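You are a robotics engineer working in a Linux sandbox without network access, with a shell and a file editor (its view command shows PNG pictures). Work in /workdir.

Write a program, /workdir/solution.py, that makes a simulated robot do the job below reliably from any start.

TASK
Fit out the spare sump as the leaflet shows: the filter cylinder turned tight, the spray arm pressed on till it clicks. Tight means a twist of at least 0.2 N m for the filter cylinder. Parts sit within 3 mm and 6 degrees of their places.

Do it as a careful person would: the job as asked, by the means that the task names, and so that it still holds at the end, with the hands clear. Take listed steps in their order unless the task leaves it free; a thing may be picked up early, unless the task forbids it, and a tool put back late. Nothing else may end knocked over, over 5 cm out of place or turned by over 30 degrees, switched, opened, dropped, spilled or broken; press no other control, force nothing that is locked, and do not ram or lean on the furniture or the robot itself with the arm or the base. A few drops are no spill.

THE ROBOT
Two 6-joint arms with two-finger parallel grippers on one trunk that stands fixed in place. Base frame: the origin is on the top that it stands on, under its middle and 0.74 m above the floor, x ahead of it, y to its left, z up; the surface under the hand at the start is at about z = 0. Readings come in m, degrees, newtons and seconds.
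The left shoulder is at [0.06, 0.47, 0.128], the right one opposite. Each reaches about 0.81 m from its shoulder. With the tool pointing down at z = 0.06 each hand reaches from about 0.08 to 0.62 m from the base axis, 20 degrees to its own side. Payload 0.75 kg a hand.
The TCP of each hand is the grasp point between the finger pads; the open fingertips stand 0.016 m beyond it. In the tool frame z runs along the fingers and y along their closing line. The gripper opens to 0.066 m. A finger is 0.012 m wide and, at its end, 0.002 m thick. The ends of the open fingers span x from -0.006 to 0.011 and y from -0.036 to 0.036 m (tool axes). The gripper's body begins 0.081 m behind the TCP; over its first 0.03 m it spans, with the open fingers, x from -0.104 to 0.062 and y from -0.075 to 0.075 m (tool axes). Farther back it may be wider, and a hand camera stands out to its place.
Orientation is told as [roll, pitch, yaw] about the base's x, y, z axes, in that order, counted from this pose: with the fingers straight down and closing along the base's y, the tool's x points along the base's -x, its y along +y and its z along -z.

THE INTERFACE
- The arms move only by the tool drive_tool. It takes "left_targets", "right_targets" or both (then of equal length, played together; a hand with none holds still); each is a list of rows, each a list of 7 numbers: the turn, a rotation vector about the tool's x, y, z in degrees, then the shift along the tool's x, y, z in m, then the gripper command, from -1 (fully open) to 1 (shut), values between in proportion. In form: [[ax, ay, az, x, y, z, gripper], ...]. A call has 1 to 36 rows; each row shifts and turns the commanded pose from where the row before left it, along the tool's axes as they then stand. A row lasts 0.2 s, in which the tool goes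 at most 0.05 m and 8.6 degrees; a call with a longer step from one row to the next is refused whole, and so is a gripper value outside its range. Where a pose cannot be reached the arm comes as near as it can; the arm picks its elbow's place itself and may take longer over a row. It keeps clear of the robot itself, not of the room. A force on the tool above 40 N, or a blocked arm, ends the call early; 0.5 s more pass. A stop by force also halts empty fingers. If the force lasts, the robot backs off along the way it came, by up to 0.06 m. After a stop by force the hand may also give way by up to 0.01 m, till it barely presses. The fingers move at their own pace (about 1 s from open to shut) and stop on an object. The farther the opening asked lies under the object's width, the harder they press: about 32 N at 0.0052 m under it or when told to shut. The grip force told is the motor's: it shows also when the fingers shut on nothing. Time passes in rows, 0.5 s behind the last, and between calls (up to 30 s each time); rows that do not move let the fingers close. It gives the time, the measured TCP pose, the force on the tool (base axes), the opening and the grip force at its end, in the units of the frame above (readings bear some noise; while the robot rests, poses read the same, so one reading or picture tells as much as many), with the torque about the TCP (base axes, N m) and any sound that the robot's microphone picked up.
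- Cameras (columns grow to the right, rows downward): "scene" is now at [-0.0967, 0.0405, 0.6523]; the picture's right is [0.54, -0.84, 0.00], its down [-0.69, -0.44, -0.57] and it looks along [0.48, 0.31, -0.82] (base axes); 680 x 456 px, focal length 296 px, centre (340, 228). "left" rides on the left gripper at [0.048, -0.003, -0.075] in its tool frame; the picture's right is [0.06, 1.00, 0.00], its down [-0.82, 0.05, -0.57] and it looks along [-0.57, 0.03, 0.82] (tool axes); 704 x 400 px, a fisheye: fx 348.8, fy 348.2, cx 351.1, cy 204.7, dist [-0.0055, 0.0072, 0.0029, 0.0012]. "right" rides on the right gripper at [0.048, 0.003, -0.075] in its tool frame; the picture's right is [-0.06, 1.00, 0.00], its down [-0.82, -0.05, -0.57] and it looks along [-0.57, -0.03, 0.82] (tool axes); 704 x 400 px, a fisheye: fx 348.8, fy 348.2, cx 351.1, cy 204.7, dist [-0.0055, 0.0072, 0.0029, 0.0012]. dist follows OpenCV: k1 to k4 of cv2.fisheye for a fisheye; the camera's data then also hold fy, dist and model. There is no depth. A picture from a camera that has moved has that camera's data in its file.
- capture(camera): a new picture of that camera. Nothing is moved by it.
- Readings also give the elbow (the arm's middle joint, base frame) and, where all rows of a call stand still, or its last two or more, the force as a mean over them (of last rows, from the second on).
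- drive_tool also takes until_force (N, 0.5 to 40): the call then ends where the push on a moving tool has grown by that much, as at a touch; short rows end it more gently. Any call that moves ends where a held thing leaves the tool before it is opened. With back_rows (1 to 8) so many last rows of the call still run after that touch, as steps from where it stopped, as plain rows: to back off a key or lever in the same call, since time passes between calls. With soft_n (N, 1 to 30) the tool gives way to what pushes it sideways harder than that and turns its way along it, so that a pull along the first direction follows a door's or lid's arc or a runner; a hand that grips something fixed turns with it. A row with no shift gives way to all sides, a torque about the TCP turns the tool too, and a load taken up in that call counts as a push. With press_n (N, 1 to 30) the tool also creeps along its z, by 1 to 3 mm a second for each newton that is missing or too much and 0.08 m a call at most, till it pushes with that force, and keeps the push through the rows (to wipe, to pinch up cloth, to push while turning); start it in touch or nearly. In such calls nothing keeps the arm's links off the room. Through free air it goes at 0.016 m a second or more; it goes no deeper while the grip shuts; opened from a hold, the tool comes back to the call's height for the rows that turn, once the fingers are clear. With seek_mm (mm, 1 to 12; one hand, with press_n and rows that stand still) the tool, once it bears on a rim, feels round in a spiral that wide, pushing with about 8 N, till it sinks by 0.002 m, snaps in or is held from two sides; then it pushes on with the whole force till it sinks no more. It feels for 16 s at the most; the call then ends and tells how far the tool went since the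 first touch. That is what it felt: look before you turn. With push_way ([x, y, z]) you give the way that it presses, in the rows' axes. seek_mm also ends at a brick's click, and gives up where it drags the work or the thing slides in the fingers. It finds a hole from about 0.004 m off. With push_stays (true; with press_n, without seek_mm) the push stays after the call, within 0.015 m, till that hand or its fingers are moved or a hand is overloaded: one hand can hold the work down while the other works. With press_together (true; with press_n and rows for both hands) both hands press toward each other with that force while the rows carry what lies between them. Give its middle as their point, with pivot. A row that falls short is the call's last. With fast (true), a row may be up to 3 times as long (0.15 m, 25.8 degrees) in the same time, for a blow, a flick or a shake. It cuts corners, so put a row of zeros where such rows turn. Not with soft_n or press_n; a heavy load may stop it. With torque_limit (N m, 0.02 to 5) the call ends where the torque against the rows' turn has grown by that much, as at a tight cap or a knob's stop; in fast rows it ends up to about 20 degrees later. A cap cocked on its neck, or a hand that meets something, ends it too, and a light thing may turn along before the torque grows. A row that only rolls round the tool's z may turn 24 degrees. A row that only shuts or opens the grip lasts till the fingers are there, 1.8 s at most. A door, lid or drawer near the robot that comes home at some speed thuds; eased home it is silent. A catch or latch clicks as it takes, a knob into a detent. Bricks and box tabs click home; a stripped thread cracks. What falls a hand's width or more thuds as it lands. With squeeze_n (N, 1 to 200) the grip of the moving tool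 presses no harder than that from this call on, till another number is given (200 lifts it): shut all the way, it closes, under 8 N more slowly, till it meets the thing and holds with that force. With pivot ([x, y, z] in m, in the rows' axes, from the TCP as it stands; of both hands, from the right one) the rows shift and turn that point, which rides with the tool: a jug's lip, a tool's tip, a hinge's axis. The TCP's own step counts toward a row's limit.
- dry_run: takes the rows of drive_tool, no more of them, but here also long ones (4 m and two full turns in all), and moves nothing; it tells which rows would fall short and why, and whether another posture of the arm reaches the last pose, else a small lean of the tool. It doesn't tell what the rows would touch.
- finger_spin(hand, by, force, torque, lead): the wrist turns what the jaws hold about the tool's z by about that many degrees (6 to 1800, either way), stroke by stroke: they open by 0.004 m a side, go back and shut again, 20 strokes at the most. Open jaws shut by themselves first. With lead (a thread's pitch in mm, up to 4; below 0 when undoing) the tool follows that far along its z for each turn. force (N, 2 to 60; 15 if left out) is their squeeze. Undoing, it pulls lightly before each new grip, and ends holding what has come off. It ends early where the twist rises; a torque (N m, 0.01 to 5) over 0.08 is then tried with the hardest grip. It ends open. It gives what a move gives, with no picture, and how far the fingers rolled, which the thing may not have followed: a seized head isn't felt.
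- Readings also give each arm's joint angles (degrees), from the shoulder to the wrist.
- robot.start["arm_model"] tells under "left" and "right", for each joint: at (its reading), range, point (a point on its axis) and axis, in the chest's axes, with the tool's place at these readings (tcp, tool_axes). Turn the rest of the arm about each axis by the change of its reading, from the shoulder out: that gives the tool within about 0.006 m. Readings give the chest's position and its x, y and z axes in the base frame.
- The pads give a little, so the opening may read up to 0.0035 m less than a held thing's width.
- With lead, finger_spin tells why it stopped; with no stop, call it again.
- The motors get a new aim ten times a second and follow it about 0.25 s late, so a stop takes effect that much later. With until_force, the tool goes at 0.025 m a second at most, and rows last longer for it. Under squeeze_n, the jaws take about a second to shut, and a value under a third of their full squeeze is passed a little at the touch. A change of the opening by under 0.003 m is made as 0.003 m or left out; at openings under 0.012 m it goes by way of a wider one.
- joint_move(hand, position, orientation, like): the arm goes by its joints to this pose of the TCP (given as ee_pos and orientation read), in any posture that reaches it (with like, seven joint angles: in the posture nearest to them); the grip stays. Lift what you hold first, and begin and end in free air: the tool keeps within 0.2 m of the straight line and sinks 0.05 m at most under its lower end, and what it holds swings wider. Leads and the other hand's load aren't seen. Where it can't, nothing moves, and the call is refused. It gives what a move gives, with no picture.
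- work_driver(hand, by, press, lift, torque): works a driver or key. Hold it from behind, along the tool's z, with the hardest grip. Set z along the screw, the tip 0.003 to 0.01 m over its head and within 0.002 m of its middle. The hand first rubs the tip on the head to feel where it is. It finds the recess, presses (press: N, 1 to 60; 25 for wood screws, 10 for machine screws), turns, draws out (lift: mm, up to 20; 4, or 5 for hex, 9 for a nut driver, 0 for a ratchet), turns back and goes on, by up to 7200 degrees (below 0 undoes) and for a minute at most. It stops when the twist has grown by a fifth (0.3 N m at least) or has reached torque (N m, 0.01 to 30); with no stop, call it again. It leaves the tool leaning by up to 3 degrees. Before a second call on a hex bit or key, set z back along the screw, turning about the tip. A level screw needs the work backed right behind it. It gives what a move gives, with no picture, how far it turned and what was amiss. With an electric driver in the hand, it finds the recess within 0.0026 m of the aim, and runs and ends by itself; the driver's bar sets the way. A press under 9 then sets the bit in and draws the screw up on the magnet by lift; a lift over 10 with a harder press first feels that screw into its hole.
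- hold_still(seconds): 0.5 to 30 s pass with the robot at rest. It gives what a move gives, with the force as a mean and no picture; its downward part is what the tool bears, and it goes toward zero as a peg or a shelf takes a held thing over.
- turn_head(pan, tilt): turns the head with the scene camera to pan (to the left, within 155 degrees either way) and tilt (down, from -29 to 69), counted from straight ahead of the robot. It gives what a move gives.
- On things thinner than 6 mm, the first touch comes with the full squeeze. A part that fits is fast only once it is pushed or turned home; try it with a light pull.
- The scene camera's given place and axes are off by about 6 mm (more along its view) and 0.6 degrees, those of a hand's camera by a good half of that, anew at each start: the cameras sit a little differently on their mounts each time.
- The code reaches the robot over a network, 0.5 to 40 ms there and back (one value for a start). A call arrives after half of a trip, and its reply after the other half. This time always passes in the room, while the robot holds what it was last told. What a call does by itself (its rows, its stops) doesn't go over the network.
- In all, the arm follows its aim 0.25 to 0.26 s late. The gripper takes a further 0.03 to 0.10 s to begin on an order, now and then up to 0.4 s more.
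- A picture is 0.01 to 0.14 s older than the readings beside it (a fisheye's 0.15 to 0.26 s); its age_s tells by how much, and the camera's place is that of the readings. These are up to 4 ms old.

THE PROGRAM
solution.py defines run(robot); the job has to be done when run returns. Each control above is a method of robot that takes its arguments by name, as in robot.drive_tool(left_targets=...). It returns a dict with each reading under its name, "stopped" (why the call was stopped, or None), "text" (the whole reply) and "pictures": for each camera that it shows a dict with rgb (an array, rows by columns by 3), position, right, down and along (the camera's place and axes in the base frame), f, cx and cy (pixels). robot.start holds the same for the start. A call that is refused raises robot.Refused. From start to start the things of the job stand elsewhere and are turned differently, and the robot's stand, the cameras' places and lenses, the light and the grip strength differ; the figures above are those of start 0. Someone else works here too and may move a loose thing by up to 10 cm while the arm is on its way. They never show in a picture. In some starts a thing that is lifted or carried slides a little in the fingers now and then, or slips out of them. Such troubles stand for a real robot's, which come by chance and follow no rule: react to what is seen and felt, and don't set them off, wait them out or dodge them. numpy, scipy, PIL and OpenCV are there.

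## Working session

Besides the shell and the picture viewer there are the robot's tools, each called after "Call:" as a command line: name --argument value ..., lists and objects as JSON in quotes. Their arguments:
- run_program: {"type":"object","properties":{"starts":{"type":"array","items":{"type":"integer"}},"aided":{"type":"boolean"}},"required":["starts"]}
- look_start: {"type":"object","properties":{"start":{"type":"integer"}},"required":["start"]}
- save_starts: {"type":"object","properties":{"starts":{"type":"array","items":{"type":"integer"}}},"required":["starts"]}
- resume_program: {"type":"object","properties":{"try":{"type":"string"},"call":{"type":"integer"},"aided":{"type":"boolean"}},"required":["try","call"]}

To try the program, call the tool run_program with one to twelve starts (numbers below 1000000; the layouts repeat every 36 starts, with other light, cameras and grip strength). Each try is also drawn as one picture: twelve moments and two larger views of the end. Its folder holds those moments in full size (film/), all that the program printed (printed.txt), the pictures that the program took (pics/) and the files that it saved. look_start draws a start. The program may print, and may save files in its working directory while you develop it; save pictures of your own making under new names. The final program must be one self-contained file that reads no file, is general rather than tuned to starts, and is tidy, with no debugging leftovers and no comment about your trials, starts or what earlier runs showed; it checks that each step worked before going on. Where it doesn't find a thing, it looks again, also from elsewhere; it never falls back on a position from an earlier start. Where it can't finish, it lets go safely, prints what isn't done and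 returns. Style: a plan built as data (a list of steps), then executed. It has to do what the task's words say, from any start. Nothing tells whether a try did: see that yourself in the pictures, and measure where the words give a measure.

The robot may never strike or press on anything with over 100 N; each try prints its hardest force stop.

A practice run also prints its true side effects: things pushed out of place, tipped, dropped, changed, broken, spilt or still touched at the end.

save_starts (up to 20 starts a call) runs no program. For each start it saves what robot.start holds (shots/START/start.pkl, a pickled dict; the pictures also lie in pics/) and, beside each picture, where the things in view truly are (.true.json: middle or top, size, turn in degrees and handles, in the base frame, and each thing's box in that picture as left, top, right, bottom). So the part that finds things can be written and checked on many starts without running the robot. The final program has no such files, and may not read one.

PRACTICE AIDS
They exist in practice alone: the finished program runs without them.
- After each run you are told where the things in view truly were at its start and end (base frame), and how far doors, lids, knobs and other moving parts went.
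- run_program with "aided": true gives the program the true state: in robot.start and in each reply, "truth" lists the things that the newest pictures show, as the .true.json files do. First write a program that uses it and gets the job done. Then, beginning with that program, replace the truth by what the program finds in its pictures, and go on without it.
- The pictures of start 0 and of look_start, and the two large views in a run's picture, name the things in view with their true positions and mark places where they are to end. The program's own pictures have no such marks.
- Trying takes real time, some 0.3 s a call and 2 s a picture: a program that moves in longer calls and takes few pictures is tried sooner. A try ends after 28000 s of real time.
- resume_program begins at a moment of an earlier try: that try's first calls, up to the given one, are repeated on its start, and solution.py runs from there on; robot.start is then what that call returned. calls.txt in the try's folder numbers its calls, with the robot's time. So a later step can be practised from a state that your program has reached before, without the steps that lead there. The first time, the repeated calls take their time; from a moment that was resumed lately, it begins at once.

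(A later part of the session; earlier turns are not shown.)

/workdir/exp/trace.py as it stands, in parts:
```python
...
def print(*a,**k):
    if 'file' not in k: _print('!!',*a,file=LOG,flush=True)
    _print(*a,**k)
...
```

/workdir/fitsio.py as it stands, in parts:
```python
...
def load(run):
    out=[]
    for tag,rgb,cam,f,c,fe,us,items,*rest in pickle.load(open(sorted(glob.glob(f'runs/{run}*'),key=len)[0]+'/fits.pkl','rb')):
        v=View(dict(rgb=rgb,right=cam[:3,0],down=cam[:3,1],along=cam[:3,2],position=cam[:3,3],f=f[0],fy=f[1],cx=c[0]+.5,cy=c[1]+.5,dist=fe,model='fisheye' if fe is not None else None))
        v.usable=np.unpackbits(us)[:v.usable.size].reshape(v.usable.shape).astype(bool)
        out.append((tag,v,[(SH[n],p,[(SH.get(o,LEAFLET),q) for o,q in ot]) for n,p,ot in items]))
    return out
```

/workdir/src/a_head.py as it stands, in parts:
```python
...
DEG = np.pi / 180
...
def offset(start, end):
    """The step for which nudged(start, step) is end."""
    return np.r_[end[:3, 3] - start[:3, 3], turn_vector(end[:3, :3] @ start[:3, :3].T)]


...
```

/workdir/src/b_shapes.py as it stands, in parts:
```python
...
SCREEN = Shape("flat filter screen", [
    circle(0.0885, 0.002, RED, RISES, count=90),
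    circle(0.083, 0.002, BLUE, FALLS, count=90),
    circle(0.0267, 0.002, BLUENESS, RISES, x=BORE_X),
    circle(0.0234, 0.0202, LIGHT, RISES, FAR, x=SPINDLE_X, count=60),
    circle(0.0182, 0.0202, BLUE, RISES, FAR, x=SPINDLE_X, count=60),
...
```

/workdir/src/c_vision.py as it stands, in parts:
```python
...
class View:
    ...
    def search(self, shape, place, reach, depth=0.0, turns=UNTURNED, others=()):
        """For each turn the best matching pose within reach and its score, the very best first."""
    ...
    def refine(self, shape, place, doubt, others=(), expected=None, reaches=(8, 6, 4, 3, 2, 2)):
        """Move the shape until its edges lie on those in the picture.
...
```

View /workdir/v/a.png

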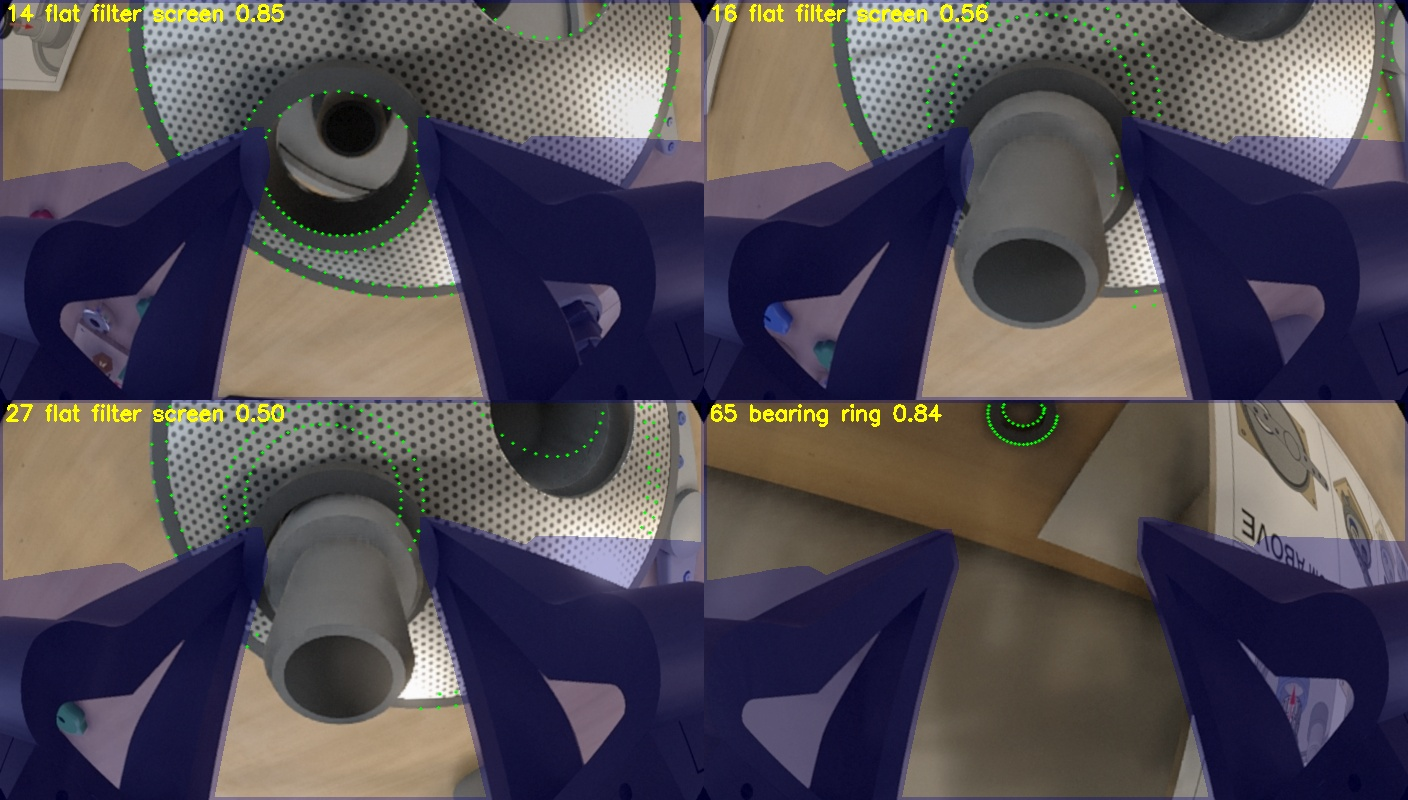

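```bash
cd /workdir && cat src/c_vision.py src/b_shapes.py; ls runs/025_start14/pics | head -5; ls runs/025_start14/film
```

```text
# ---------------------------------------------------------------- fitting shapes to pictures

UNTURNED = np.zeros((1, 3))


@dataclass
class Fit:
    pose: np.ndarray
    information: np.ndarray    # what the edges tell about a nudge of the pose
    support: float             # the share of the expected edges that was found
    count: int                 # how many edge points were found

    @property
    def good(self):
        return self.support > 0.45 and self.count >= 20


class View:
    """One picture, the camera's pose, and what is known to stand in the way."""

    def __init__(self, picture):
        axes = squared(np.array([picture["right"], picture["down"], picture["along"]]).T)
        self.camera = pose(picture["position"], axes)
        self.focal = np.array([picture["f"], picture.get("fy", picture["f"])])
        self.centre = np.array([picture["cx"], picture["cy"]]) - 0.5
        self.fisheye = picture["dist"] if picture.get("model") == "fisheye" else None
        self.rgb = picture["rgb"].astype(np.float32)
        exposure = 110 / max(np.percentile(self.rgb.mean(2), 70), 20)
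        planes = np.moveaxis(self.rgb @ CHANNELS.T * exposure, 2, 0).astype(np.float32)
        self.sharp = np.array([cv2.GaussianBlur(plane, (0, 0), 0.7) for plane in planes])
        soft = 1.0 if self.fisheye is None else 1.8
        self.soft = np.array([cv2.GaussianBlur(plane, (0, 0), soft) for plane in planes])
        self.usable = np.zeros(self.rgb.shape[:2], bool)
        self.usable[3:-3, 3:-3] = True

    def project(self, points):
        local = (np.asarray(points) - self.camera[:3, 3]) @ self.camera[:3, :3]
        if self.fisheye is None:
            return local[..., :2] / np.maximum(local[..., 2:], 1e-3) * self.focal + self.centre
        aside = np.hypot(local[..., 0], local[..., 1]) + 1e-12
        angle = np.arctan2(aside, local[..., 2])
        bent = angle * np.polyval([*self.fisheye[::-1], 1], np.minimum(angle, 1.6) ** 2)
        return local[..., :2] * (bent / aside)[..., None] * self.focal + self.centre

    def index(self, pixels):
        rows, columns = self.usable.shape
        return (np.clip(np.rint(pixels[..., 1]), 0, rows - 1).astype(int),
                np.clip(np.rint(pixels[..., 0]), 0, columns - 1).astype(int))

    def cover(self, corners, margin):
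        """Leave out the part of the picture that this convex body takes up."""
        ribs = np.linspace(corners[:, None], corners[None, :], 9).reshape(9, -1, 3)
        outline = np.clip(self.project(ribs), -3000, 3000).round().astype(np.int32)
        mask = np.zeros(self.usable.shape, np.uint8)
        count = len(corners)
        for a in range(count):
            for b in range(a):
                for c in range(b):
                    sides = [outline[:, i * count + j] for i, j in ((a, b), (b, c), (c, a))]
                    cv2.fillPoly(mask, [np.concatenate(sides)], 1)
        self.usable &= cv2.dilate(mask, np.ones((2 * margin + 1,) * 2, np.uint8)) == 0

    def shown_edges(self, shape, place, others):
        """The shape's edge points that nothing hides, with their pixels and outward normals."""
        edges = shape.edges
        eye = carry(inverse(place), self.camera[:3, 3])
        facing = (unit(eye - edges["at"]) * edges["out"]).sum(1)
        shown = (edges["side"] == ALL) | (facing * edges["side"] > 0.02)
        for solid in shape.solids:
            shown &= ~solid.hides(edges["at"], eye, -0.0006)
        for other, other_place in others:
            points = carry(inverse(other_place) @ place, edges["at"])
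            eye = carry(inverse(other_place), self.camera[:3, 3])
            for solid in other.solids:
                hidden = solid.hides(points, eye, 0.0012)
                touching = solid.distance(points) < 0.0012
                shown &= ~np.where(touching, solid.hides(points, eye, -0.0006), hidden)
        edges = edges[shown]
        pixels, ahead, outside = (self.project(carry(place, edges["at"] + 1e-4 * step))
                                  for step in (0, edges["along"], edges["out"]))
        normals = unit(ahead - pixels)[:, ::-1] * (-1, 1)
        normals *= np.sign(((outside - pixels) * normals).sum(1))[:, None]
        return edges, pixels, normals

    def scores(self, shape, place, shifts, others=()):
        """How well the shape's outline matches the picture at each shift of its place."""
        edges, _, normals = self.shown_edges(shape, place, others)
        signed = np.flatnonzero(edges["sign"] != EITHER)
        signed = signed[::max(1, len(signed) // 70)]
        edges, across = edges[signed], normals[signed] * (1.3 if self.fisheye is None else 2.5)
        pixels = self.project(carry(place, edges["at"]) + shifts[:, None])
        outer, inner = (self.soft[(edges["channel"], *self.index(pixels + way * across))]
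                        for way in (1, -1))
        usable = self.usable[self.index(pixels)]
        match = np.clip(edges["sign"] * (outer - inner) / 20, -0.6, 1) * usable
        return match.sum(1) / (0.7 * usable.sum(1) + 0.3 * len(edges) + 4)

    def search(self, shape, place, reach, depth=0.0, turns=UNTURNED, others=()):
        """For each turn the best matching pose within reach and its score, the very best first."""
        middle = carry(place, UP * shape.height / 2)
        sight = middle - self.camera[:3, 3]
        stride = length(sight) / self.focal[0] * (1.2 if self.fisheye is None else 4)
        across = unit(np.cross(sight, self.camera[:3, 0]))
        axes = np.array([unit(np.cross(across, sight)), across, unit(sight)]) if depth else np.eye(3)
        shifts = grid(span(reach, stride), span(reach, stride), span(depth, 0.006)) @ axes
        found = []
        for axes in turn(turns):
            turned = pose(middle, axes) @ pose(-middle) @ place
            scores = self.scores(shape, turned, shifts, others)
            found.append((pose(shifts[scores.argmax()]) @ turned, scores.max()))
        return sorted(found, key=lambda item: -item[1])

    def find_edges(self, edges, pixels, normals, reach):
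        """For each point: how far along its normal the nearest strong step lies, and its height."""
        steps = np.arange(-reach - 1.5, reach + 1.6, 0.5)
        channel = np.repeat(edges["channel"][:, None], len(steps), 1)
        profile = 0
        for aside in (-1.2, 0, 1.2):
            at = ((pixels + aside * normals[:, ::-1] * (-1, 1))[:, None]
                  + steps[:, None] * normals[:, None])
            profile = profile + map_coordinates(
                self.sharp, [channel, at[..., 1], at[..., 0]], order=1, mode="nearest") / 3
        slope = profile[:, 2:] - profile[:, :-2]
        slope = np.where(edges["sign"][:, None] == EITHER, abs(slope), slope * edges["sign"][:, None])
        before, middle, after, steps = slope[:, :-2], slope[:, 1:-1], slope[:, 2:], steps[2:-2]
        peaks = np.where((middle >= before) & (middle >= after), middle, 0)
        best = (np.sqrt(np.maximum(peaks, 0)) * np.exp(-0.8 * (steps / reach) ** 2)).argmax(1)
        before, height, after = (a[np.arange(len(best)), best] for a in (before, peaks, after))
        fraction = 0.25 * (before - after) / np.minimum(before - 2 * height + after, -1e-6)
        return steps[best] + np.clip(fraction, -0.25, 0.25), height

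    def refine(self, shape, place, doubt, others=(), expected=None, reaches=(8, 6, 4, 3, 2, 2)):
        """Move the shape until its edges lie on those in the picture.

        doubt: the covariance of the nudge from the expected pose to the true one.
        """
        expected = place if expected is None else expected
        belief = np.linalg.inv(doubt)
        stiffness = belief / 4    # slack while the edges are being paired, taken up at the end
        spin = np.r_[0, 0, 0, place[:3, 2]] * (0 if shape.period else 1000)
        for reach in reaches:
            edges, pixels, normals = self.shown_edges(shape, place, others)
            usable = self.usable[self.index(pixels)]
            if reach > 3:
                usable &= edges["sign"] != EITHER
            if usable.sum() < 8:
                return Fit(place, np.zeros((6, 6)), 0.0, 0)
            edges, pixels, normals = edges[usable], pixels[usable], normals[usable]
            distance, height = self.find_edges(edges, pixels, normals, reach)
            found = pixels + distance[:, None] * normals
            trust = np.clip((height - 1.2) / 5, 0, 1) * self.usable[self.index(found)]
            for _ in range(4):
                points = carry(place, edges["at"])
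                pixels = self.project(points)
                miss = ((found - pixels) * normals).sum(1)
                slope = np.stack([((self.project(points + 1e-5 * axis) - pixels) * normals).sum(1)
                                  for axis in np.eye(3)], 1) / 1e-5
                slope = np.c_[slope, np.cross(points - place[:3, 3], slope)]
                weight = trust / (1 + (miss / (0.3 * reach)) ** 2) ** 2 / (0.4 * reach) ** 2
                information = slope.T @ (slope * weight[:, None])
                pull = slope.T @ (weight * miss) + stiffness @ offset(place, expected)
                held_back = information + stiffness + np.outer(spin, spin)
                place = nudged(place, np.linalg.solve(held_back, pull))
        pull = (information + stiffness) @ offset(expected, place)
        place = nudged(expected, np.linalg.solve(information + belief, pull))
        tolerance = max(1.0, 0.0005 * np.median(length(slope[:, :3])))
        matched = (abs(miss) < tolerance) & (trust > 0.1)
        signed = edges["sign"] != EITHER
        return Fit(place, information, matched[signed].sum() / max(signed.sum(), 1), matched.sum())

    def confirm(self, shape, expected, rivals, doubt, others):
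        """The pose fitted from the expected one, unless a rival start fits clearly better."""
        starts = [expected] + [start for start, _ in rivals[:3]]
        fits = [self.refine(shape, start, doubt, others, expected) for start in starts]
        fit = max(fits, key=lambda fit: fit.count * (1.15 if fit is fits[0] else 1))
        return fit.pose if fit.good else None
# ---------------------------------------------------------------- what the parts look like

CHANNELS = np.array([[1 / 3, 1 / 3, 1 / 3], [-1, 0, 1], [1, 0, 0], [0, 0, 1]], np.float32)
LIGHT, BLUENESS, RED, BLUE = range(4)
RISES, FALLS, EITHER = 1, -1, 0        # what the channel does outward across an edge
FAR, NEAR, ALL = -1, 1, 0              # on which side of the thing, for the camera, it shows
EDGE = np.dtype([("at", float, 3), ("along", float, 3), ("out", float, 3),
                 ("channel", int), ("sign", int), ("side", int)])


def edge_points(at, along, out, channel, sign, side):
    points = np.zeros(len(at), EDGE)
    points["at"], points["along"], points["out"] = at, along, out
    points["channel"], points["sign"], points["side"] = channel, sign, side
    return points


def circle(radius, z, channel, sign, side=ALL, x=0.0, y=0.0, count=40, keep=None):
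    angle = (np.arange(count) + 0.5) * 2 * np.pi / count
    out = np.c_[np.cos(angle), np.sin(angle), np.zeros(count)]
    if keep is not None:
        out = out[keep(out)]
    return edge_points(radius * out + (x, y, z), np.cross(UP, out), out, channel, sign, side)


def line(start, end, out, channel, sign, side=ALL, count=10):
    at = np.linspace(start, end, count + 2)[1:-1]
    return edge_points(at, unit(at[-1] - at[0]), unit(np.array(out, float)), channel, sign, side)


def beyond_both(first, second):
    """The signed distance from a solid, given those from two of its faces that meet squarely."""
    outside = np.hypot(np.maximum(first, 0), np.maximum(second, 0))
    return outside + np.minimum(np.maximum(first, second), 0)


@dataclass
class Drum:
    """An upright solid cylinder with round holes (x, y, radius) through it."""
    radius: float
    low: float
    high: float
    x: float = 0.0
    y: float = 0.0
    holes: tuple = ()

    def hides(self, points, eye, grow):
        ray = eye - points
        rise = np.where(abs(ray[:, 2]) < 1e-9, 1e-9, ray[:, 2])
        ends = (np.array([[self.low - grow], [self.high + grow]]) - points[:, 2]) / rise
        first, last = np.clip(ends.min(0), 0, 1), np.clip(ends.max(0), 0, 1)
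        start, ray = points[:, :2], ray[:, :2]
        closest = (((self.x, self.y) - start) * ray).sum(1) / ((ray ** 2).sum(1) + 1e-12)
        closest = start + np.clip(closest, first, last)[:, None] * ray
        hit = (last > first) & (length(closest - (self.x, self.y)) < self.radius + grow)
        for x, y, radius in self.holes:
            widest = np.maximum(*(length(start + s[:, None] * ray - (x, y)) for s in (first, last)))
            hit &= widest > radius - grow
        return hit

    def distance(self, points):
        aside = length(points[..., :2] - (self.x, self.y)) - self.radius
        above = np.maximum(points[..., 2] - self.high, self.low - points[..., 2])
        return beyond_both(aside, above)

    def corners(self):
        rims = (circle(self.radius, z, 0, 0, x=self.x, y=self.y, count=8 + int(300 * self.radius))
                for z in (self.low, self.high))
        return np.concatenate([rim["at"] for rim in rims])


@dataclass
class Card:
    """A card that stands on the y axis and leans back, with the space beneath it."""
    half_width: float
    deep: float
    high: float
    foot: float

    def before(self, points):
        return points @ unit(np.array([-self.high, 0, self.deep]))

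    def hides(self, points, eye, grow):
        behind, ahead = -self.before(points), self.before(eye)
        crossing = points + (eye - points) * (behind / (behind + ahead + 1e-12))[:, None]
        return ((behind > 0.001) & (abs(crossing[:, 1]) < self.half_width + grow)
                & (crossing[:, 2] < self.high + grow))

    def distance(self, points):
        x, y, z = np.moveaxis(points, -1, 0)
        outside = np.max([self.before(points), x - self.deep, z - self.high], 0)
        return beyond_both(outside, abs(y) - self.half_width)

    def corners(self):
        side = (0, 0), (self.deep, self.high), (self.foot, 0)
        return np.array([(x, way * self.half_width, z) for x, z in side for way in (1, -1)])


@dataclass(eq=False)
class Shape:
    """A thing in its own frame: the origin under its middle, z up."""
    name: str
    edges: np.ndarray
    solids: list
    period: float = 0.0    # the turn after which it looks the same; 0 if it is round

    def __post_init__(self):
        self.edges = np.concatenate(self.edges)
        self.height = max(solid.high for solid in self.solids)
        self.corners = np.concatenate([solid.corners() for solid in self.solids])
        self.radius = length(self.corners[:, :2]).max()

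    def distance(self, place, points):
        local = carry(inverse(place), points)
        return np.min([solid.distance(local) for solid in self.solids], 0)


# The sump's and the screen's x axis runs from the spindle to the bore.
BORE_X, SPINDLE_X = 0.04, -0.04
BORE_FLOOR, DISH_FLOOR, RIM_TOP, SHOULDER, SPINDLE_TOP = 0.022, 0.072, 0.0785, 0.116, 0.145
NOZZLES = [(way * x, way * y) for way in (1, -1)
           for x, y in ((0.045, 0.004), (0.072, -0.004), (0.098, 0.003), (0.124, -0.002))]

SUMP = Shape("sump", [
    circle(0.096, RIM_TOP, BLUENESS, FALLS, FAR, count=120),
    circle(0.0266, DISH_FLOOR, LIGHT, RISES, x=BORE_X, count=60),
    circle(0.0266, BORE_FLOOR + 0.0004, LIGHT, RISES, x=BORE_X),
    circle(0.0074, SPINDLE_TOP, LIGHT, RISES, x=SPINDLE_X, count=30),
    circle(0.0154, SHOULDER, LIGHT, EITHER, x=SPINDLE_X, count=24),
], [
    Drum(0.096, 0.0, DISH_FLOOR, holes=((BORE_X, 0, 0.0266),)),
    Drum(0.096, DISH_FLOOR, RIM_TOP, holes=((0, 0, 0.090),)),
    Drum(0.0154, DISH_FLOOR, SHOULDER, x=SPINDLE_X),
    Drum(0.011, SHOULDER, SPINDLE_TOP, x=SPINDLE_X),
    *(Drum(0.026, 0.0, 0.012, x, y) for x, y in grid((-0.078, 0.078), (-0.063, 0.063))),
], 2 * np.pi)

SCREEN = Shape("flat filter screen", [
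    circle(0.0885, 0.002, RED, RISES, count=90),
    circle(0.083, 0.002, BLUE, FALLS, count=90),
    circle(0.0267, 0.002, BLUENESS, RISES, x=BORE_X),
    circle(0.0234, 0.0202, LIGHT, RISES, FAR, x=SPINDLE_X, count=60),
    circle(0.0182, 0.0202, BLUE, RISES, FAR, x=SPINDLE_X, count=60),
    circle(0.0182, 0.0202, BLUE, EITHER, NEAR, x=SPINDLE_X),
], [
    Drum(0.0885, 0.0, 0.002, holes=((BORE_X, 0, 0.0267), (SPINDLE_X, 0, 0.0182))),
    Drum(0.0234, 0.002, 0.0202, x=SPINDLE_X, holes=((SPINDLE_X, 0, 0.0182),)),
], 2 * np.pi)

CYLINDER = Shape("filter cylinder", [
    circle(0.0292, 0.067, BLUENESS, FALLS, FAR, count=60),
    circle(0.0292, 0.0512, BLUENESS, FALLS, NEAR, count=60),
    circle(0.0223, 0.067, BLUE, RISES, count=60),
    circle(0.0226, 0.0518, RED, FALLS, FAR),
    circle(0.0225, 0.0067, RED, RISES, FAR, count=60),
], [
    Drum(0.0257, 0.0, 0.0512, holes=((0, 0, 0.0224),)),
    Drum(0.0292, 0.0512, 0.067, holes=((0, 0, 0.0224),)),
])

BASKET = Shape("strainer basket", [
    circle(0.026, 0.0405, BLUE, FALLS, FAR, count=60),
    circle(0.026, 0.0385, BLUE, FALLS, NEAR, count=60),
    circle(0.0176, 0.0405, BLUE, RISES),
    circle(0.0191, 0.0, BLUE, FALLS, NEAR, count=60),
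    *(line((-0.02, y, 0.055), (0.02, y, 0.055), (0, y, 0), BLUE, FALLS, count=14)
      for y in (0.0058, -0.0058)),
    *(line((x, -0.005, 0.055), (x, 0.005, 0.055), (x, 0, 0), BLUE, FALLS, FAR, count=6)
      for x in (0.0198, -0.0198)),
], [
    Drum(0.0191, 0.0, 0.0385),
    Drum(0.026, 0.0385, 0.0405),
    *(Drum(0.0056, 0.0405, 0.055, x=x) for x in np.linspace(-0.016, 0.016, 7)),
], np.pi)

RING = Shape("bearing ring", [
    circle(0.0187, 0.012, RED, RISES, FAR, count=50),
    circle(0.0187, 0.0, RED, RISES, NEAR, count=50),
    circle(0.0116, 0.012, RED, FALLS, NEAR, count=24),
    circle(0.0118, 0.0, RED, FALLS, FAR, count=24),
], [Drum(0.0187, 0.0, 0.012, holes=((0, 0, 0.0116),))])

SPRAY_ARM = Shape("spray arm", [
    circle(0.024, 0.0227, BLUENESS, FALLS, FAR, keep=lambda out: abs(out[:, 1]) > 0.75),
    circle(0.024, 0.0, BLUENESS, FALLS, NEAR, keep=lambda out: abs(out[:, 1]) > 0.75),
    circle(0.024, 0.0227, LIGHT, EITHER),
    *(circle(0.0044, 0.017, BLUENESS, FALLS, x=x, y=y, count=10) for x, y in NOZZLES),
    *(line((0.03 * a, 0.018 * b, 0.0148), (0.12 * a, 0.0123 * b, 0.0148), (0, b, 0),
           BLUENESS, FALLS, FAR, count=12) for a in (1, -1) for b in (1, -1)),
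], [
    Drum(0.024, 0.0, 0.0227),
    *(Drum(0.0195 - 0.06 * abs(x), 0.003, 0.015, x=x) for x in np.linspace(-0.124, 0.124, 18)),
], np.pi)

LEAFLET = Shape("leaflet", [
    line((0, -0.21, 0), (0, 0.21, 0), (-1, 0, 0), BLUENESS, FALLS, count=24),
    line((0.151, -0.21, 0.265), (0.151, 0.21, 0.265), (0.5, 0, 0.87), LIGHT, FALLS, count=14),
    *(line((0, y, 0), (0.151, y, 0.265), (0, y, 0), BLUE, FALLS, count=16) for y in (0.21, -0.21)),
], [Card(0.21, 0.151, 0.265, 0.193)], 2 * np.pi)


def finger_shape(gap):
    """The outline of both fingertips in the tool frame, as the hand's own camera sees it."""
    edges = []
    for way in (1, -1):
        outer, corner, inner, outer_root, inner_root = (
            (x, way * (gap / 2 + y), z) for x, y, z in (
                (0.0085, 0.0017, 0.016), (0.0084, 0.0001, 0.016), (-0.0015, 0.0001, 0.016),
                (0.0157, 0.0172, -0.02), (-0.0179, 0.0046, -0.03)))
        edges += [line(outer, outer_root, (1, 0.3 * way, 0.3), LIGHT, RISES, count=16),
                  line(corner, inner, (0, -way, 0.3), LIGHT, RISES, count=8),
                  line(inner, inner_root, (-0.3, -way, 0), LIGHT, RISES, count=16)]
    return Shape("fingers", edges, [Drum(0.0, 0.0, 0.0)])


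# One finger as two convex pieces (blade and knuckle); y counts outward from its pad.
FINGER_PIECES = [
    np.array([(0.0085, 0, 0.016), (0.0085, 0.0017, 0.016), (-0.0015, 0, 0.016),
              (0.0187, 0.024, -0.035), (-0.030, 0.008, -0.064), (0.0, 0.04, -0.06)]),
    np.array([(x, y, z) for x, z in ((0.02, -0.03), (0.027, -0.036), (0.031, -0.045), (0.03, -0.07),
                                     (0.0, -0.07)) for y in (0.004, 0.033)]),
]

# The room that the hand takes up, in the tool frame.
FINGER_POINTS = np.concatenate([
    np.linspace((0.0085, 0.002, 0.016), (0.0187, 0.024, -0.035), 5),
    np.linspace((-0.0015, 0.002, 0.016), (-0.030, 0.01, -0.064), 6),
    np.linspace((0.02, 0.006, -0.03), (0.02, 0.033, -0.03), 3),
    block((0.0, 0.03), (0.004, 0.033), (-0.075, -0.042)),
])
HAND_POINTS = np.concatenate([
    block((-0.022, 0.022), (-0.075, 0.075), (-0.1, -0.081), step=0.022),     # rail
    block((0.038, 0.062), (-0.011, 0.011), (-0.088, -0.064), step=0.024),    # camera
    block((-0.106, -0.04), (-0.023, 0.023), (-0.15, -0.09), step=0.03),      # housing opposite it
    block((-0.03, 0.03), (-0.03, 0.03), (-0.22, -0.085), step=0.03),         # motor and wrist
])
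FOREARM_RADIUS = 0.035
000_left.json
000_left.png
000_right.json
000_right.png
000_scene.json
00_0s.png
01_31s.png
02_65s.png
03_103s.png
04_131s.png
05_164s.png
06_218s.png
07_278s.png
08_347s.png
09_477s.png
10_590s.png
11_719s.png
```

```bash
cd /workdir && head -2 runs/025_start14/log.txt | tail -1; cat tab.py | head -30; python3 tab.py | head -45; grep -n "^35[0-6]\b\|^ *35[0-6]" runs/025_start14/calls.txt | cut -c1-200
```

```text
 #5 SURVEY [('leaf', 501, 617, 0), ('leaf', 510, -61, 0), ('leaf', 417, -599, 0), ('sump', 313, -64, -90), ('scre', 280, 152, -18), ('arm', 192, -219, 172), ('cyli', 416, -196, 0), ('bask', 322, -313, -50), ('ring', 611, -320, 0)]
import json,glob,pickle,os
names=set()
for s in sorted(int(x) for x in os.listdir('shots')):
    T={}
    for c in ['scene','left','right']:
        for t in json.load(open(f'shots/{s}/pics/000_{c}.true.json'))['things']:
            names.add(t['name'])
            T.setdefault(t['name'],[])
            if t['centre'] not in [a['centre'] for a in T[t['name']]]: T[t['name']].append(t)
    d=pickle.load(open(f'shots/{s}/start.pkl','rb'))
    o=f'{s:3d} '
    for n in T:
        if any(k in n for k in ['filter','bearing','strainer','spray','sump']):
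            for t in T[n]:
                o+=f"{n.split()[0][:5]}({t['centre'][0]:.3f},{t['centre'][1]:+.3f},{t['yaw']:+4.0f},t{t['tilt']}) "
    print(o)
    print('      L',d['left_ee_pos'],'R',d['right_ee_pos'],d['head pan, tilt'],d['pictures']['scene']['position'], [t['centre'] for t in T.get('leaflet',[])])
print(names)
  0 flat(0.365,+0.446, -46,t0) beari(0.476,+0.161, +89,t0) strai(0.378,-0.022, -45,t0) short(0.370,+0.082,  +2,t0) filte(0.479,-0.026,+172,t0) 
      L [0.3223, 0.313, 0.2766] R [0.2856, -0.0339, 0.2744] [32.6, 55.3] [-0.0967  0.0405  0.6523] [[0.619, 0.235, 0.133], [0.514, -0.305, 0.133]]
  1 flat(0.282,+0.163,+165,t0) beari(0.410,-0.323, +38,t0) strai(0.122,-0.317, +25,t0) short(0.228,-0.214,  -3,t0) filte(0.448,-0.149, -44,t0) 
      L [0.3004, 0.4693, 0.324] R [0.3121, -0.4186, 0.3304] [5.1, 58.2] [-0.0885  0.0063  0.6487] [[0.514, -0.605, 0.133]]
  2 flat(0.289,+0.066,+171,t0) beari(0.275,-0.395, -15,t0) strai(0.365,-0.492, -73,t0) short(0.360,-0.323,  -1,t0) filte(0.450,-0.415, -75,t0) 
      L [0.3962, 0.4691, 0.2998] R [0.3251, -0.4418, 0.3062] [-21.6, 50.4] [-0.0853 -0.0296  0.6591] [[0.618, 0.525, 0.133]]
  3 flat(0.372,+0.447,+175,t0) beari(0.355,-0.150,-166,t0) strai(0.339,-0.016,+159,t0) short(0.322,+0.076,  +5,t0) filte(0.428,-0.010, -87,t0) 
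      L [0.2859, 0.2093, 0.309] R [0.2815, -0.0605, 0.2747] [17.3, 52.1] [-0.0849  0.0233  0.6568] [[0.514, -0.305, 0.133], [0.613, 0.209, 0.133]]
  4 flat(0.230,+0.144,+174,t0) beari(0.460,-0.205,+108,t0) strai(0.368,-0.377, +88,t0) short(0.308,-0.285,  +3,t0) filte(0.499,-0.323, -93,t0) 
      L [0.2997, 0.4699, 0.324] R [0.3199, -0.4057, 0.3363] [-14.4, 50.7] [-0.0825 -0.0199  0.6587] [[0.514, -0.605, 0.133]]
  5 flat(0.262,+0.464, -84,t0) beari(0.197,-0.030, -52,t0) strai(0.343,-0.022, +90,t0) short(0.360,+0.077,  -1,t0) filte(0.458,-0.034, +24,t0) 
      L [0.2938, 0.2992, 0.3527] R [0.3005, -0.4702, 0.3243] [26.7, 57.5] [-0.0951  0.0327  0.6497] [[0.514, -0.305, 0.133], [0.611, 0.23, 0.133]]
  6 flat(0.197,+0.176, -86,t0) beari(0.519,-0.326,+106,t0) strai(0.366,-0.386,-108,t0) short(0.290,-0.248,  +6,t0) filte(0.449,-0.144,+122,t0) 
      L [0.3958, 0.4698, 0.2692] R [0.407, -0.3928, 0.2761] [-5.8, 51.9] [-0.0816 -0.008   0.657 ] [[0.514, -0.605, 0.133]]
  7 flat(0.349,+0.429,+158,t0) beari(0.425,-0.003,-114,t0) strai(0.151,-0.009,-154,t0) short(0.313,+0.076,  +2,t0) filte(0.334,-0.019, -95,t0) 
      L [0.3282, 0.2599, 0.2759] R [0.2856, -0.0352, 0.2771] [28.1, 56.1] [-0.0945  0.0349  0.6514] [[0.611, 0.253, 0.133], [0.514, -0.305, 0.133]]
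  8 flat(0.169,+0.237, +34,t0) beari(0.467,-0.236, +26,t0) strai(0.207,-0.211, -44,t0) short(0.177,-0.083,  -3,t0) filte(0.368,-0.175,-168,t0) 
      L [0.2998, 0.471, 0.316] R [0.2911, -0.2014, 0.3216] [13.1, 68.0] [-0.1025  0.0133  0.6375] []
  9 flat(0.343,+0.130, -38,t0) beari(0.106,-0.219,+105,t0) strai(0.448,-0.308, +18,t0) short(0.360,-0.223,  -1,t0) filte(0.457,-0.138, +61,t0) 
      L [0.3958, 0.4689, 0.2705] R [0.2906, -0.3379, 0.2774] [0.9, 57.8] [-0.0877  0.0011  0.6492] [[0.618, 0.625, 0.133]]
 10 flat(0.338,+0.086, -66,t0) beari(0.418,-0.361, -20,t0) strai(0.325,-0.321, -57,t0) short(0.110,-0.200, -30,t0) filte(0.584,-0.359, -16,t0) 
      L [0.3958, 0.47, 0.2711] R [0.3036, -0.3809, 0.2773] [-10.7, 57.7] [-0.089  -0.0134  0.6493] [[0.618, 0.575, 0.133]]
 11 flat(0.330,+0.088, -62,t0) beari(0.258,-0.378,+155,t0) strai(0.373,-0.367, -52,t0) short(0.271,-0.270,  -4,t0) filte(0.499,-0.370, -99,t0) 
      L [0.2999, 0.4703, 0.324] R [0.2581, -0.3301, 0.369] [-21.0, 58.5] [-0.092  -0.0262  0.646 ] [[0.618, 0.575, 0.133]]
 12 flat(0.355,+0.440,+124,t0) beari(0.293,-0.001, -13,t0) strai(0.381,-0.041, -79,t0) short(0.333,+0.072,-179,t0) filte(0.568,+0.004, +12,t0) 
      L [0.3341, 0.2526, 0.2762] R [0.3004, -0.4698, 0.3241] [33.4, 60.8] [-0.1027  0.0377  0.6455] [[0.602, 0.359, 0.133], [0.514, -0.305, 0.133]]
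 13 flat(0.307,+0.179, +91,t0) beari(0.166,-0.354,-135,t0) strai(0.357,-0.332,-105,t0) short(0.297,-0.228,  -9,t0) filte(0.494,-0.329, +84,t0) 
      L [0.3004, 0.4701, 0.3241] R [0.2543, -0.333, 0.3706] [-14.8, 60.9] [-0.0938 -0.0176  0.6454] []
 14 flat(0.287,+0.153, -22,t0) beari(0.622,-0.327,+128,t0) strai(0.327,-0.318, -48,t0) short(0.197,-0.220,+172,t0) filte(0.423,-0.202, +96,t0) 
      L [0.3002, 0.4713, 0.3237] R [0.2874, -0.3042, 0.3547] [-15.9, 55.1] [-0.0875 -0.0207  0.6527] []
 15 flat(0.398,+0.466, -88,t0) beari(0.211,-0.012,-131,t0) strai(0.367,-0.056, -99,t0) short(0.358,+0.081,  +2,t0) filte(0.493,-0.031, +75,t0) 
      L [0.3572, 0.2778, 0.2756] R [0.2862, -0.0313, 0.2736] [21.0, 64.2] [-0.1     0.023   0.6416] [[0.616, 0.235, 0.133], [0.514, -0.305, 0.133]]
 16 flat(0.397,+0.178, +92,t0) beari(0.353,-0.300,  +3,t0) strai(0.471,-0.200, +40,t0) short(0.242,-0.216,  -9,t0) filte(0.558,-0.340, -76,t0) 
      L [0.3958, 0.4686, 0.2699] R [0.3104, -0.2805, 0.2767] [-7.5, 62.0] [-0.0935 -0.0088  0.6441] [[0.619, 0.625, 0.133]]
 17 flat(0.365,+0.085,-164,t0) beari(0.174,-0.341, +91,t0) strai(0.447,-0.195,-153,t0) short(0.365,-0.276,  +1,t0) filte(0.555,-0.325,-108,t0) 
      L [0.3005, 0.4688, 0.3238] R [0.2919, -0.4282, 0.3532] [-28.2, 56.0] [-0.0945 -0.0352  0.6515] [[0.618, 0.575, 0.133]]
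 18 flat(0.306,+0.460, -78,t0) beari(0.204,-0.044,  -1,t0) strai(0.336,-0.018, +78,t0) short(0.323,+0.073,  -3,t0) filte(0.418,-0.040, -99,t0) 
      L [0.3586, 0.3095, 0.2761] R [0.3004, -0.4703, 0.3242] [25.2, 50.6] [-0.0875  0.0341  0.6587] [[0.621, 0.228, 0.133], [0.514, -0.305, 0.133]]
 19 flat(0.353,+0.436,-112,t0) beari(0.136,+0.000,+140,t0) strai(0.351,-0.026,-133,t0) short(0.343,+0.079,  -3,t0) filte(0.443,-0.020, -79,t0) 
      L [0.3277, 0.2611, 0.2761] R [0.2853, -0.0359, 0.2742] [28.2, 55.7] [-0.0942  0.0353  0.6519] [[0.619, 0.235, 0.133], [0.514, -0.305, 0.133]]
 20 flat(0.385,+0.460, -78,t0) beari(0.157,+0.038,-113,t0) strai(0.448,-0.029,-149,t0) short(0.360,+0.077,  -1,t0) filte(0.361,-0.089, -89,t0) 
      L [0.3632, 0.2985, 0.2759] R [0.3004, -0.47, 0.3243] [34.8, 57.2] [-0.1001  0.0416  0.65  ] [[0.616, 0.225, 0.133], [0.514, -0.305, 0.133]]
 21 flat(0.337,+0.169,  +3,t0) beari(0.312,-0.313,-101,t0) strai(0.100,-0.223,-170,t0) short(0.356,-0.226,  +6,t0) filte(0.467,-0.318,-110,t0) 
      L [0.3959, 0.4686, 0.2707] R [0.3008, -0.3595, 0.277] [4.2, 60.3] [-0.091   0.005   0.6461] [[0.618, 0.625, 0.133]]
 22 flat(0.351,+0.035,+134,t0) beari(0.268,-0.414,-124,t0) strai(0.415,-0.421, -19,t0) short(0.329,-0.336,  -5,t0) filte(0.519,-0.431,+144,t0) 
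350:350 570.5 s drive_tool
351:351 571.2 s drive_tool
352:352 572.2 s hold_still
353:353 572.2 s capture
354:354 573.9 s drive_tool
355:355 575.2 s drive_tool
356:356 577.4 s drive_toolException ignored on flushing sys.stdout:
BrokenPipeError: [Errno 32] Broken pipe
```

View /workdir/runs/025_start14/film.png

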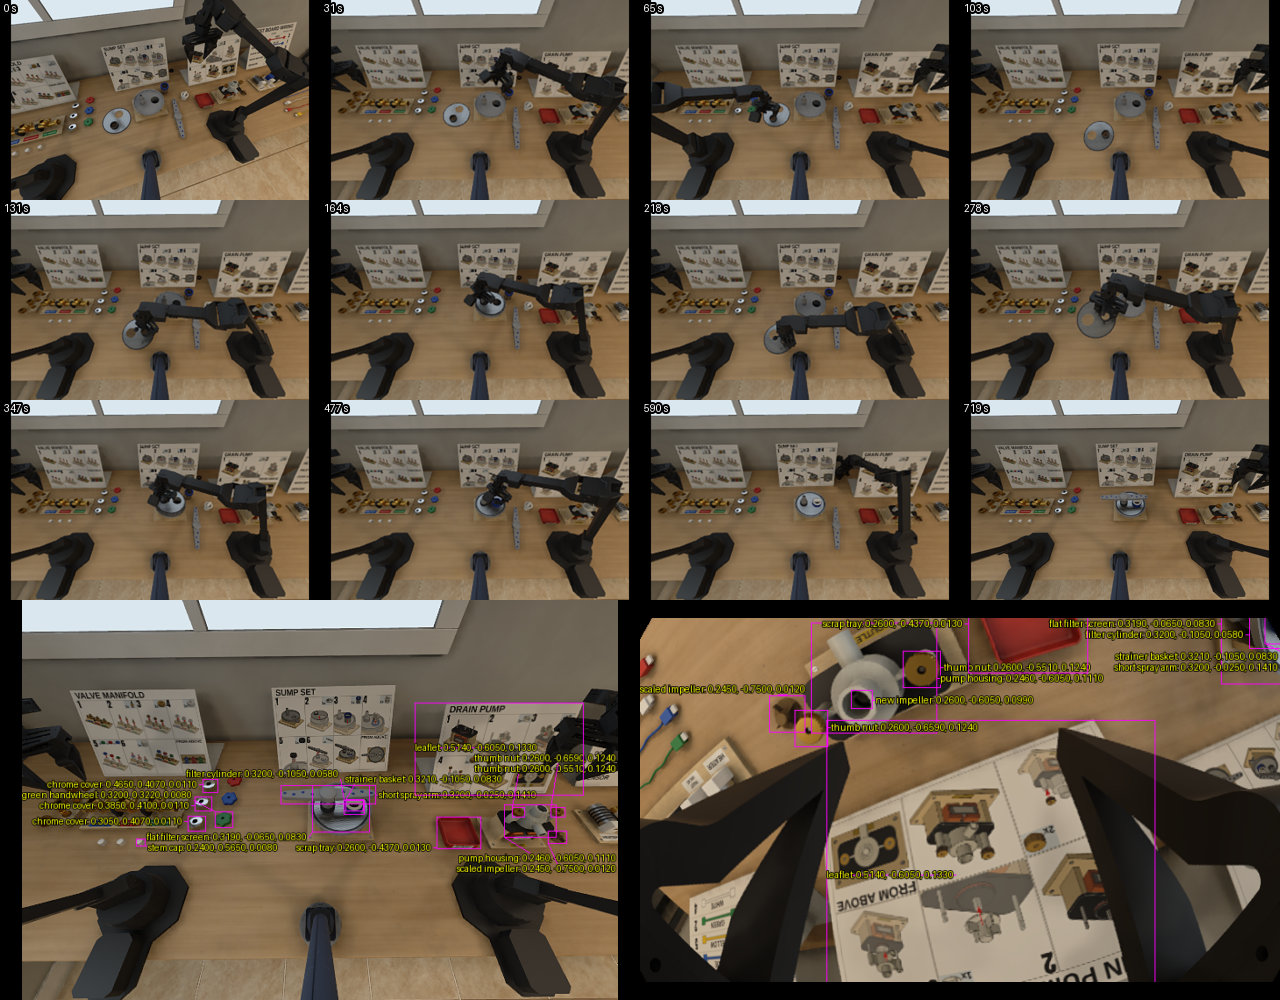

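```bash
cd /workdir && cat > sl.py <<'E'
import glob,re,sys
import numpy as np
for f in sorted(glob.glob('runs/02[0-9]_*/log.txt')):
    L=[l for l in open(f) if not l.startswith('      ->')]
    for i,l in enumerate(L):
        if 'load slide' in l:
            m=re.search(r'slide \[(.*?)\]',l)
            if m is None: print(f[5:17],'NONE',L[i-1].strip()[:150]); continue
            v=np.array(m.group(1).split(),float)
            if np.linalg.norm(v[:3])>2.2 or abs(v[3:5]).max()>3: print(f[5:17],v,L[i-1].strip()[:28], L[i-1].strip().split('T(')[-1][:40] if 'T(' in L[i-1] else '')
E
python3 sl.py; cat fitsio.py; cat core.py
```

```text
021_start6/l [-2.2  0.   3.2 -0.   0.6 -0. ] d50 #264 ing ring 0.88 n51 [ [0.313, -0.025, 0.17], -164.0, 1)
022_start10/ [ 0.8 -0.2  2.3  0.1  0.3  0. ] d19 #91 cylinder 0.97 n147 [ [0.322, -0.152, 0.135], 134.0, 1)
022_start10/ [ 0.4 -0.1  4.2  0.1  0.3 -0.2] d32 #164 r basket 0.91 n71 [ [0.321, -0.154, 0.141], 90.0, 0)
022_start26/ [ 2.1 -0.  -2.6  0.1  0.1  0.2] d19 #88 cylinder 0.96 n194 [ [0.322, 0.195, 0.143], 37.0, 1)
022_start28/ [ 0.4 -0.2 11.8  0.1 -0.8 -0. ] d24 #133 cylinder 0.95 n156  [0.321, -0.103, 0.124], 105.0, 1)
022_start28/ [ 0.6 -0.   4.4 -0.   0.5  0.1] d41 #234 r basket 0.92 n66 [ [0.324, -0.107, 0.139], 89.0, 1)
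022_start33/ [-1.3 -1.8 -0.9  1.7  1.6 -2.9] d18 #99 r screen 0.80 n104 [ [0.32, -0.065, 0.182], -83.0, 0)
022_start35/ [-1.1 -0.6 -3.1  0.9  2.6 -0.8] d14 #76 r screen 0.67 n93 [- [0.321, -0.064, 0.182], -83.0, 1)
022_start35/ [-0.3 -1.1  2.5  0.8 -1.2 -2.2] d16 #79 r screen 0.80 n108 [ [0.324, -0.062, 0.162], -84.0, 3)
022_start8/l [-0.8  0.   3.  -0.  -3.9 -0.1] d7 #36 r screen 0.89 n106 [- [0.318, 0.034, 0.176], -90.0, 4)
022_start8/l [ 1.9 -0.   4.2  0.1  3.  -0.2] d44 #265 r basket 0.90 n65 [ [0.321, -0.004, 0.141], 90.0, 2)
025_start14/ [ 12.1   1.5  -0.3  -0.4 -11.1   0.5] d16 #91 r screen 0.56 n55 [  [0.32, -0.064, 0.095], -90.0, 1)
025_start14/ [-14.2  -1.1   6.6   0.5  -0.1   0.4] d18 #100 r screen 0.81 n138  [0.104, 0.128, 0.055], 64.0, 2)
025_start14/ [ 10.   -3.6   8.9   0.7 -13.5  -0.4] d27 #149 r screen 0.50 n65 [ [0.321, -0.064, 0.095], -90.0, 1)
025_start14/ [-12.3   3.6  -4.8  -1.    0.7   0.2] d29 #160 r screen 0.89 n166  [0.144, 0.118, 0.053], 61.0, 2)
025_start5/l [-0.4  0.1  3.5 -0.  -0.3  0.2] d32 #172 r basket 0.83 n49 [ [0.321, 0.195, 0.144], -92.0, 1)
025_start8/l [-0.5  0.   2.3  0.1 -2.9 -0.1] d7 #42 r screen 0.86 n120 [- [0.324, 0.039, 0.178], -89.0, 3)
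025_start8/l [ 2.1  0.3  0.8 -0.5  1.9 -0.1] d28 #142 cylinder 0.96 n153  [0.324, -0.005, 0.136], -29.0, 2)
025_start8/l [-2.2 -0.1 -0.1  0.1 -3.3 -0.8] d41 #267 r basket 0.88 n56 [ [0.137, 0.008, 0.066], -29.0, 0)
025_start8/l [-0.9 -0.   2.3 -0.7  1.7  3.9] d71 #428 pray arm 0.84 n90 [ [0.323, 0.076, 0.184], -93.0, 3)
from core import *
SH={s.name:s for s in (SUMP,SCREEN,CYLINDER,BASKET,RING,SPRAY_ARM,LEAFLET)}
def load(run):
    out=[]
    for tag,rgb,cam,f,c,fe,us,items,*rest in pickle.load(open(sorted(glob.glob(f'runs/{run}*'),key=len)[0]+'/fits.pkl','rb')):
        v=View(dict(rgb=rgb,right=cam[:3,0],down=cam[:3,1],along=cam[:3,2],position=cam[:3,3],f=f[0],fy=f[1],cx=c[0]+.5,cy=c[1]+.5,dist=fe,model='fisheye' if fe is not None else None))
        v.usable=np.unpackbits(us)[:v.usable.size].reshape(v.usable.shape).astype(bool)
        out.append((tag,v,[(SH[n],p,[(SH.get(o,LEAFLET),q) for o,q in ot]) for n,p,ot in items]))
    return out
import glob,pickle
exec(''.join(open(f).read() for f in sorted(glob.glob('/workdir/src/[a-y]*.py'))))
```

```bash
cd /workdir && export OMP_NUM_THREADS=1 OPENBLAS_NUM_THREADS=1 && cat > t30.py <<'E'
from fitsio import *
import sys
U=np.array([1e3,1e3,1e3,57.3,57.3,57.3]); np.set_printoptions(suppress=True,linewidth=200)
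for run in sorted(glob.glob('runs/02[25]_*')):
    raw=pickle.load(open(run+'/fits.pkl','rb')); F=load(run[5:])
    for i,(tag,v,items) in enumerate(F):
        sh,p,ot=items[0]
        if sh is SCREEN and 0.075<raw[i][-1][0][2,3]<0.11 and len(raw[i])>8:
            exp,doubt=raw[i][-1]
            if np.sqrt(doubt[3:,3:].trace())<5.9*DEG or np.sqrt(doubt[3:,3:].trace())>6.5*DEG: continue
            f=v.refine(sh,exp,doubt,ot,exp)
            print(run[5:],i,tag[-4:],'from expected: %.2f n%d'%(f.support,f.count),(offset(exp,f.pose)*U).round(1))
E
timeout 500 python3 t30.py
```

```text
022_start10 11 0.89 from expected: 0.87 n106 [ 0.1 -0.  -0.1 -0.   0.  -0. ]
022_start12 11 0.76 from expected: 0.73 n93 [ 0.2  0.1 -0.3  0.3 -0.   0.1]
022_start14 16 0.81 from expected: 0.78 n65 [ 0.   0.1 -0.1  0.   0.1  0.3]
022_start16 16 0.62 from expected: 0.60 n57 [ 0.1  0.  -0.   0.1  0.1 -0.1]
022_start16 18 0.66 from expected: 0.67 n69 [ 0.1  0.1 -0.1  0.5 -0.1  0.1]
022_start17 18 0.98 from expected: 0.95 n66 [-0.1 -0.   0.  -0.  -0.1 -0.2]
022_start26 11 0.51 from expected: 0.55 n63 [ 0.   0.1 -0.1 -0.1 -0.1  0.2]
022_start28 16 0.70 from expected: 0.68 n87 [ 0.  -0.   0.  -0.   0.  -0.1]
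022_start30 16 0.66 from expected: 0.63 n63 [ 0.1 -0.1  0.1 -0.  -0.   0. ]
022_start32 18 0.82 from expected: 0.83 n73 [0.  0.1 0.  0.  0.1 0.2]
022_start33 22 0.72 from expected: 0.63 n57 [ 0.5  0.2 -0.2  0.2  0.5  0.9]
022_start33 24 0.69 from expected: 0.62 n42 [ 0.3 -0.3  1.1 -1.1 -0.8  0. ]
022_start35 18 0.77 from expected: 0.79 n69 [ 0.7  0.1 -0.2  0.1  0.6  1.1]
022_start8 11 0.98 from expected: 0.92 n70 [ 0.1  0.   0.  -0.   0.1 -0. ]
025_start12 11 0.71 from expected: 0.71 n94 [ 0.1  0.1 -0.2  0.2 -0.1 -0. ]
025_start13 16 0.59 from expected: 0.59 n60 [ 0.2 -0.  -0.1  0.1  0.2  0.2]
025_start14 16 0.56 from expected: 0.65 n43 [ 0.8 -0.9 -0.   0.7  0.5  0.1]
025_start14 27 0.50 from expected: 0.52 n50 [-0.  -0.1  0.   0.  -0.1 -0.2]
025_start14 38 0.56 from expected: 0.56 n55 [-0.1 -0.1 -0.1  0.1  0.  -0.2]
025_start15 13 0.73 from expected: 0.73 n74 [ 0.   0.  -0.   0.  -0.   0.4]
025_start33 16 0.74 from expected: 0.74 n60 [ 0.1 -0.1 -0.   0.1  0.1  0.1]
025_start5 11 0.67 from expected: 0.67 n82 [0.3 0.  0.1 0.1 0.1 1. ]
025_start7 11 0.76 from expected: 0.76 n71 [-0.1  0.  -0.  -0.1 -0.1 -0.2]
025_start8 11 0.92 from expected: 0.92 n72 [ 0.   0.  -0.   0.1  0.   0. ]
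```

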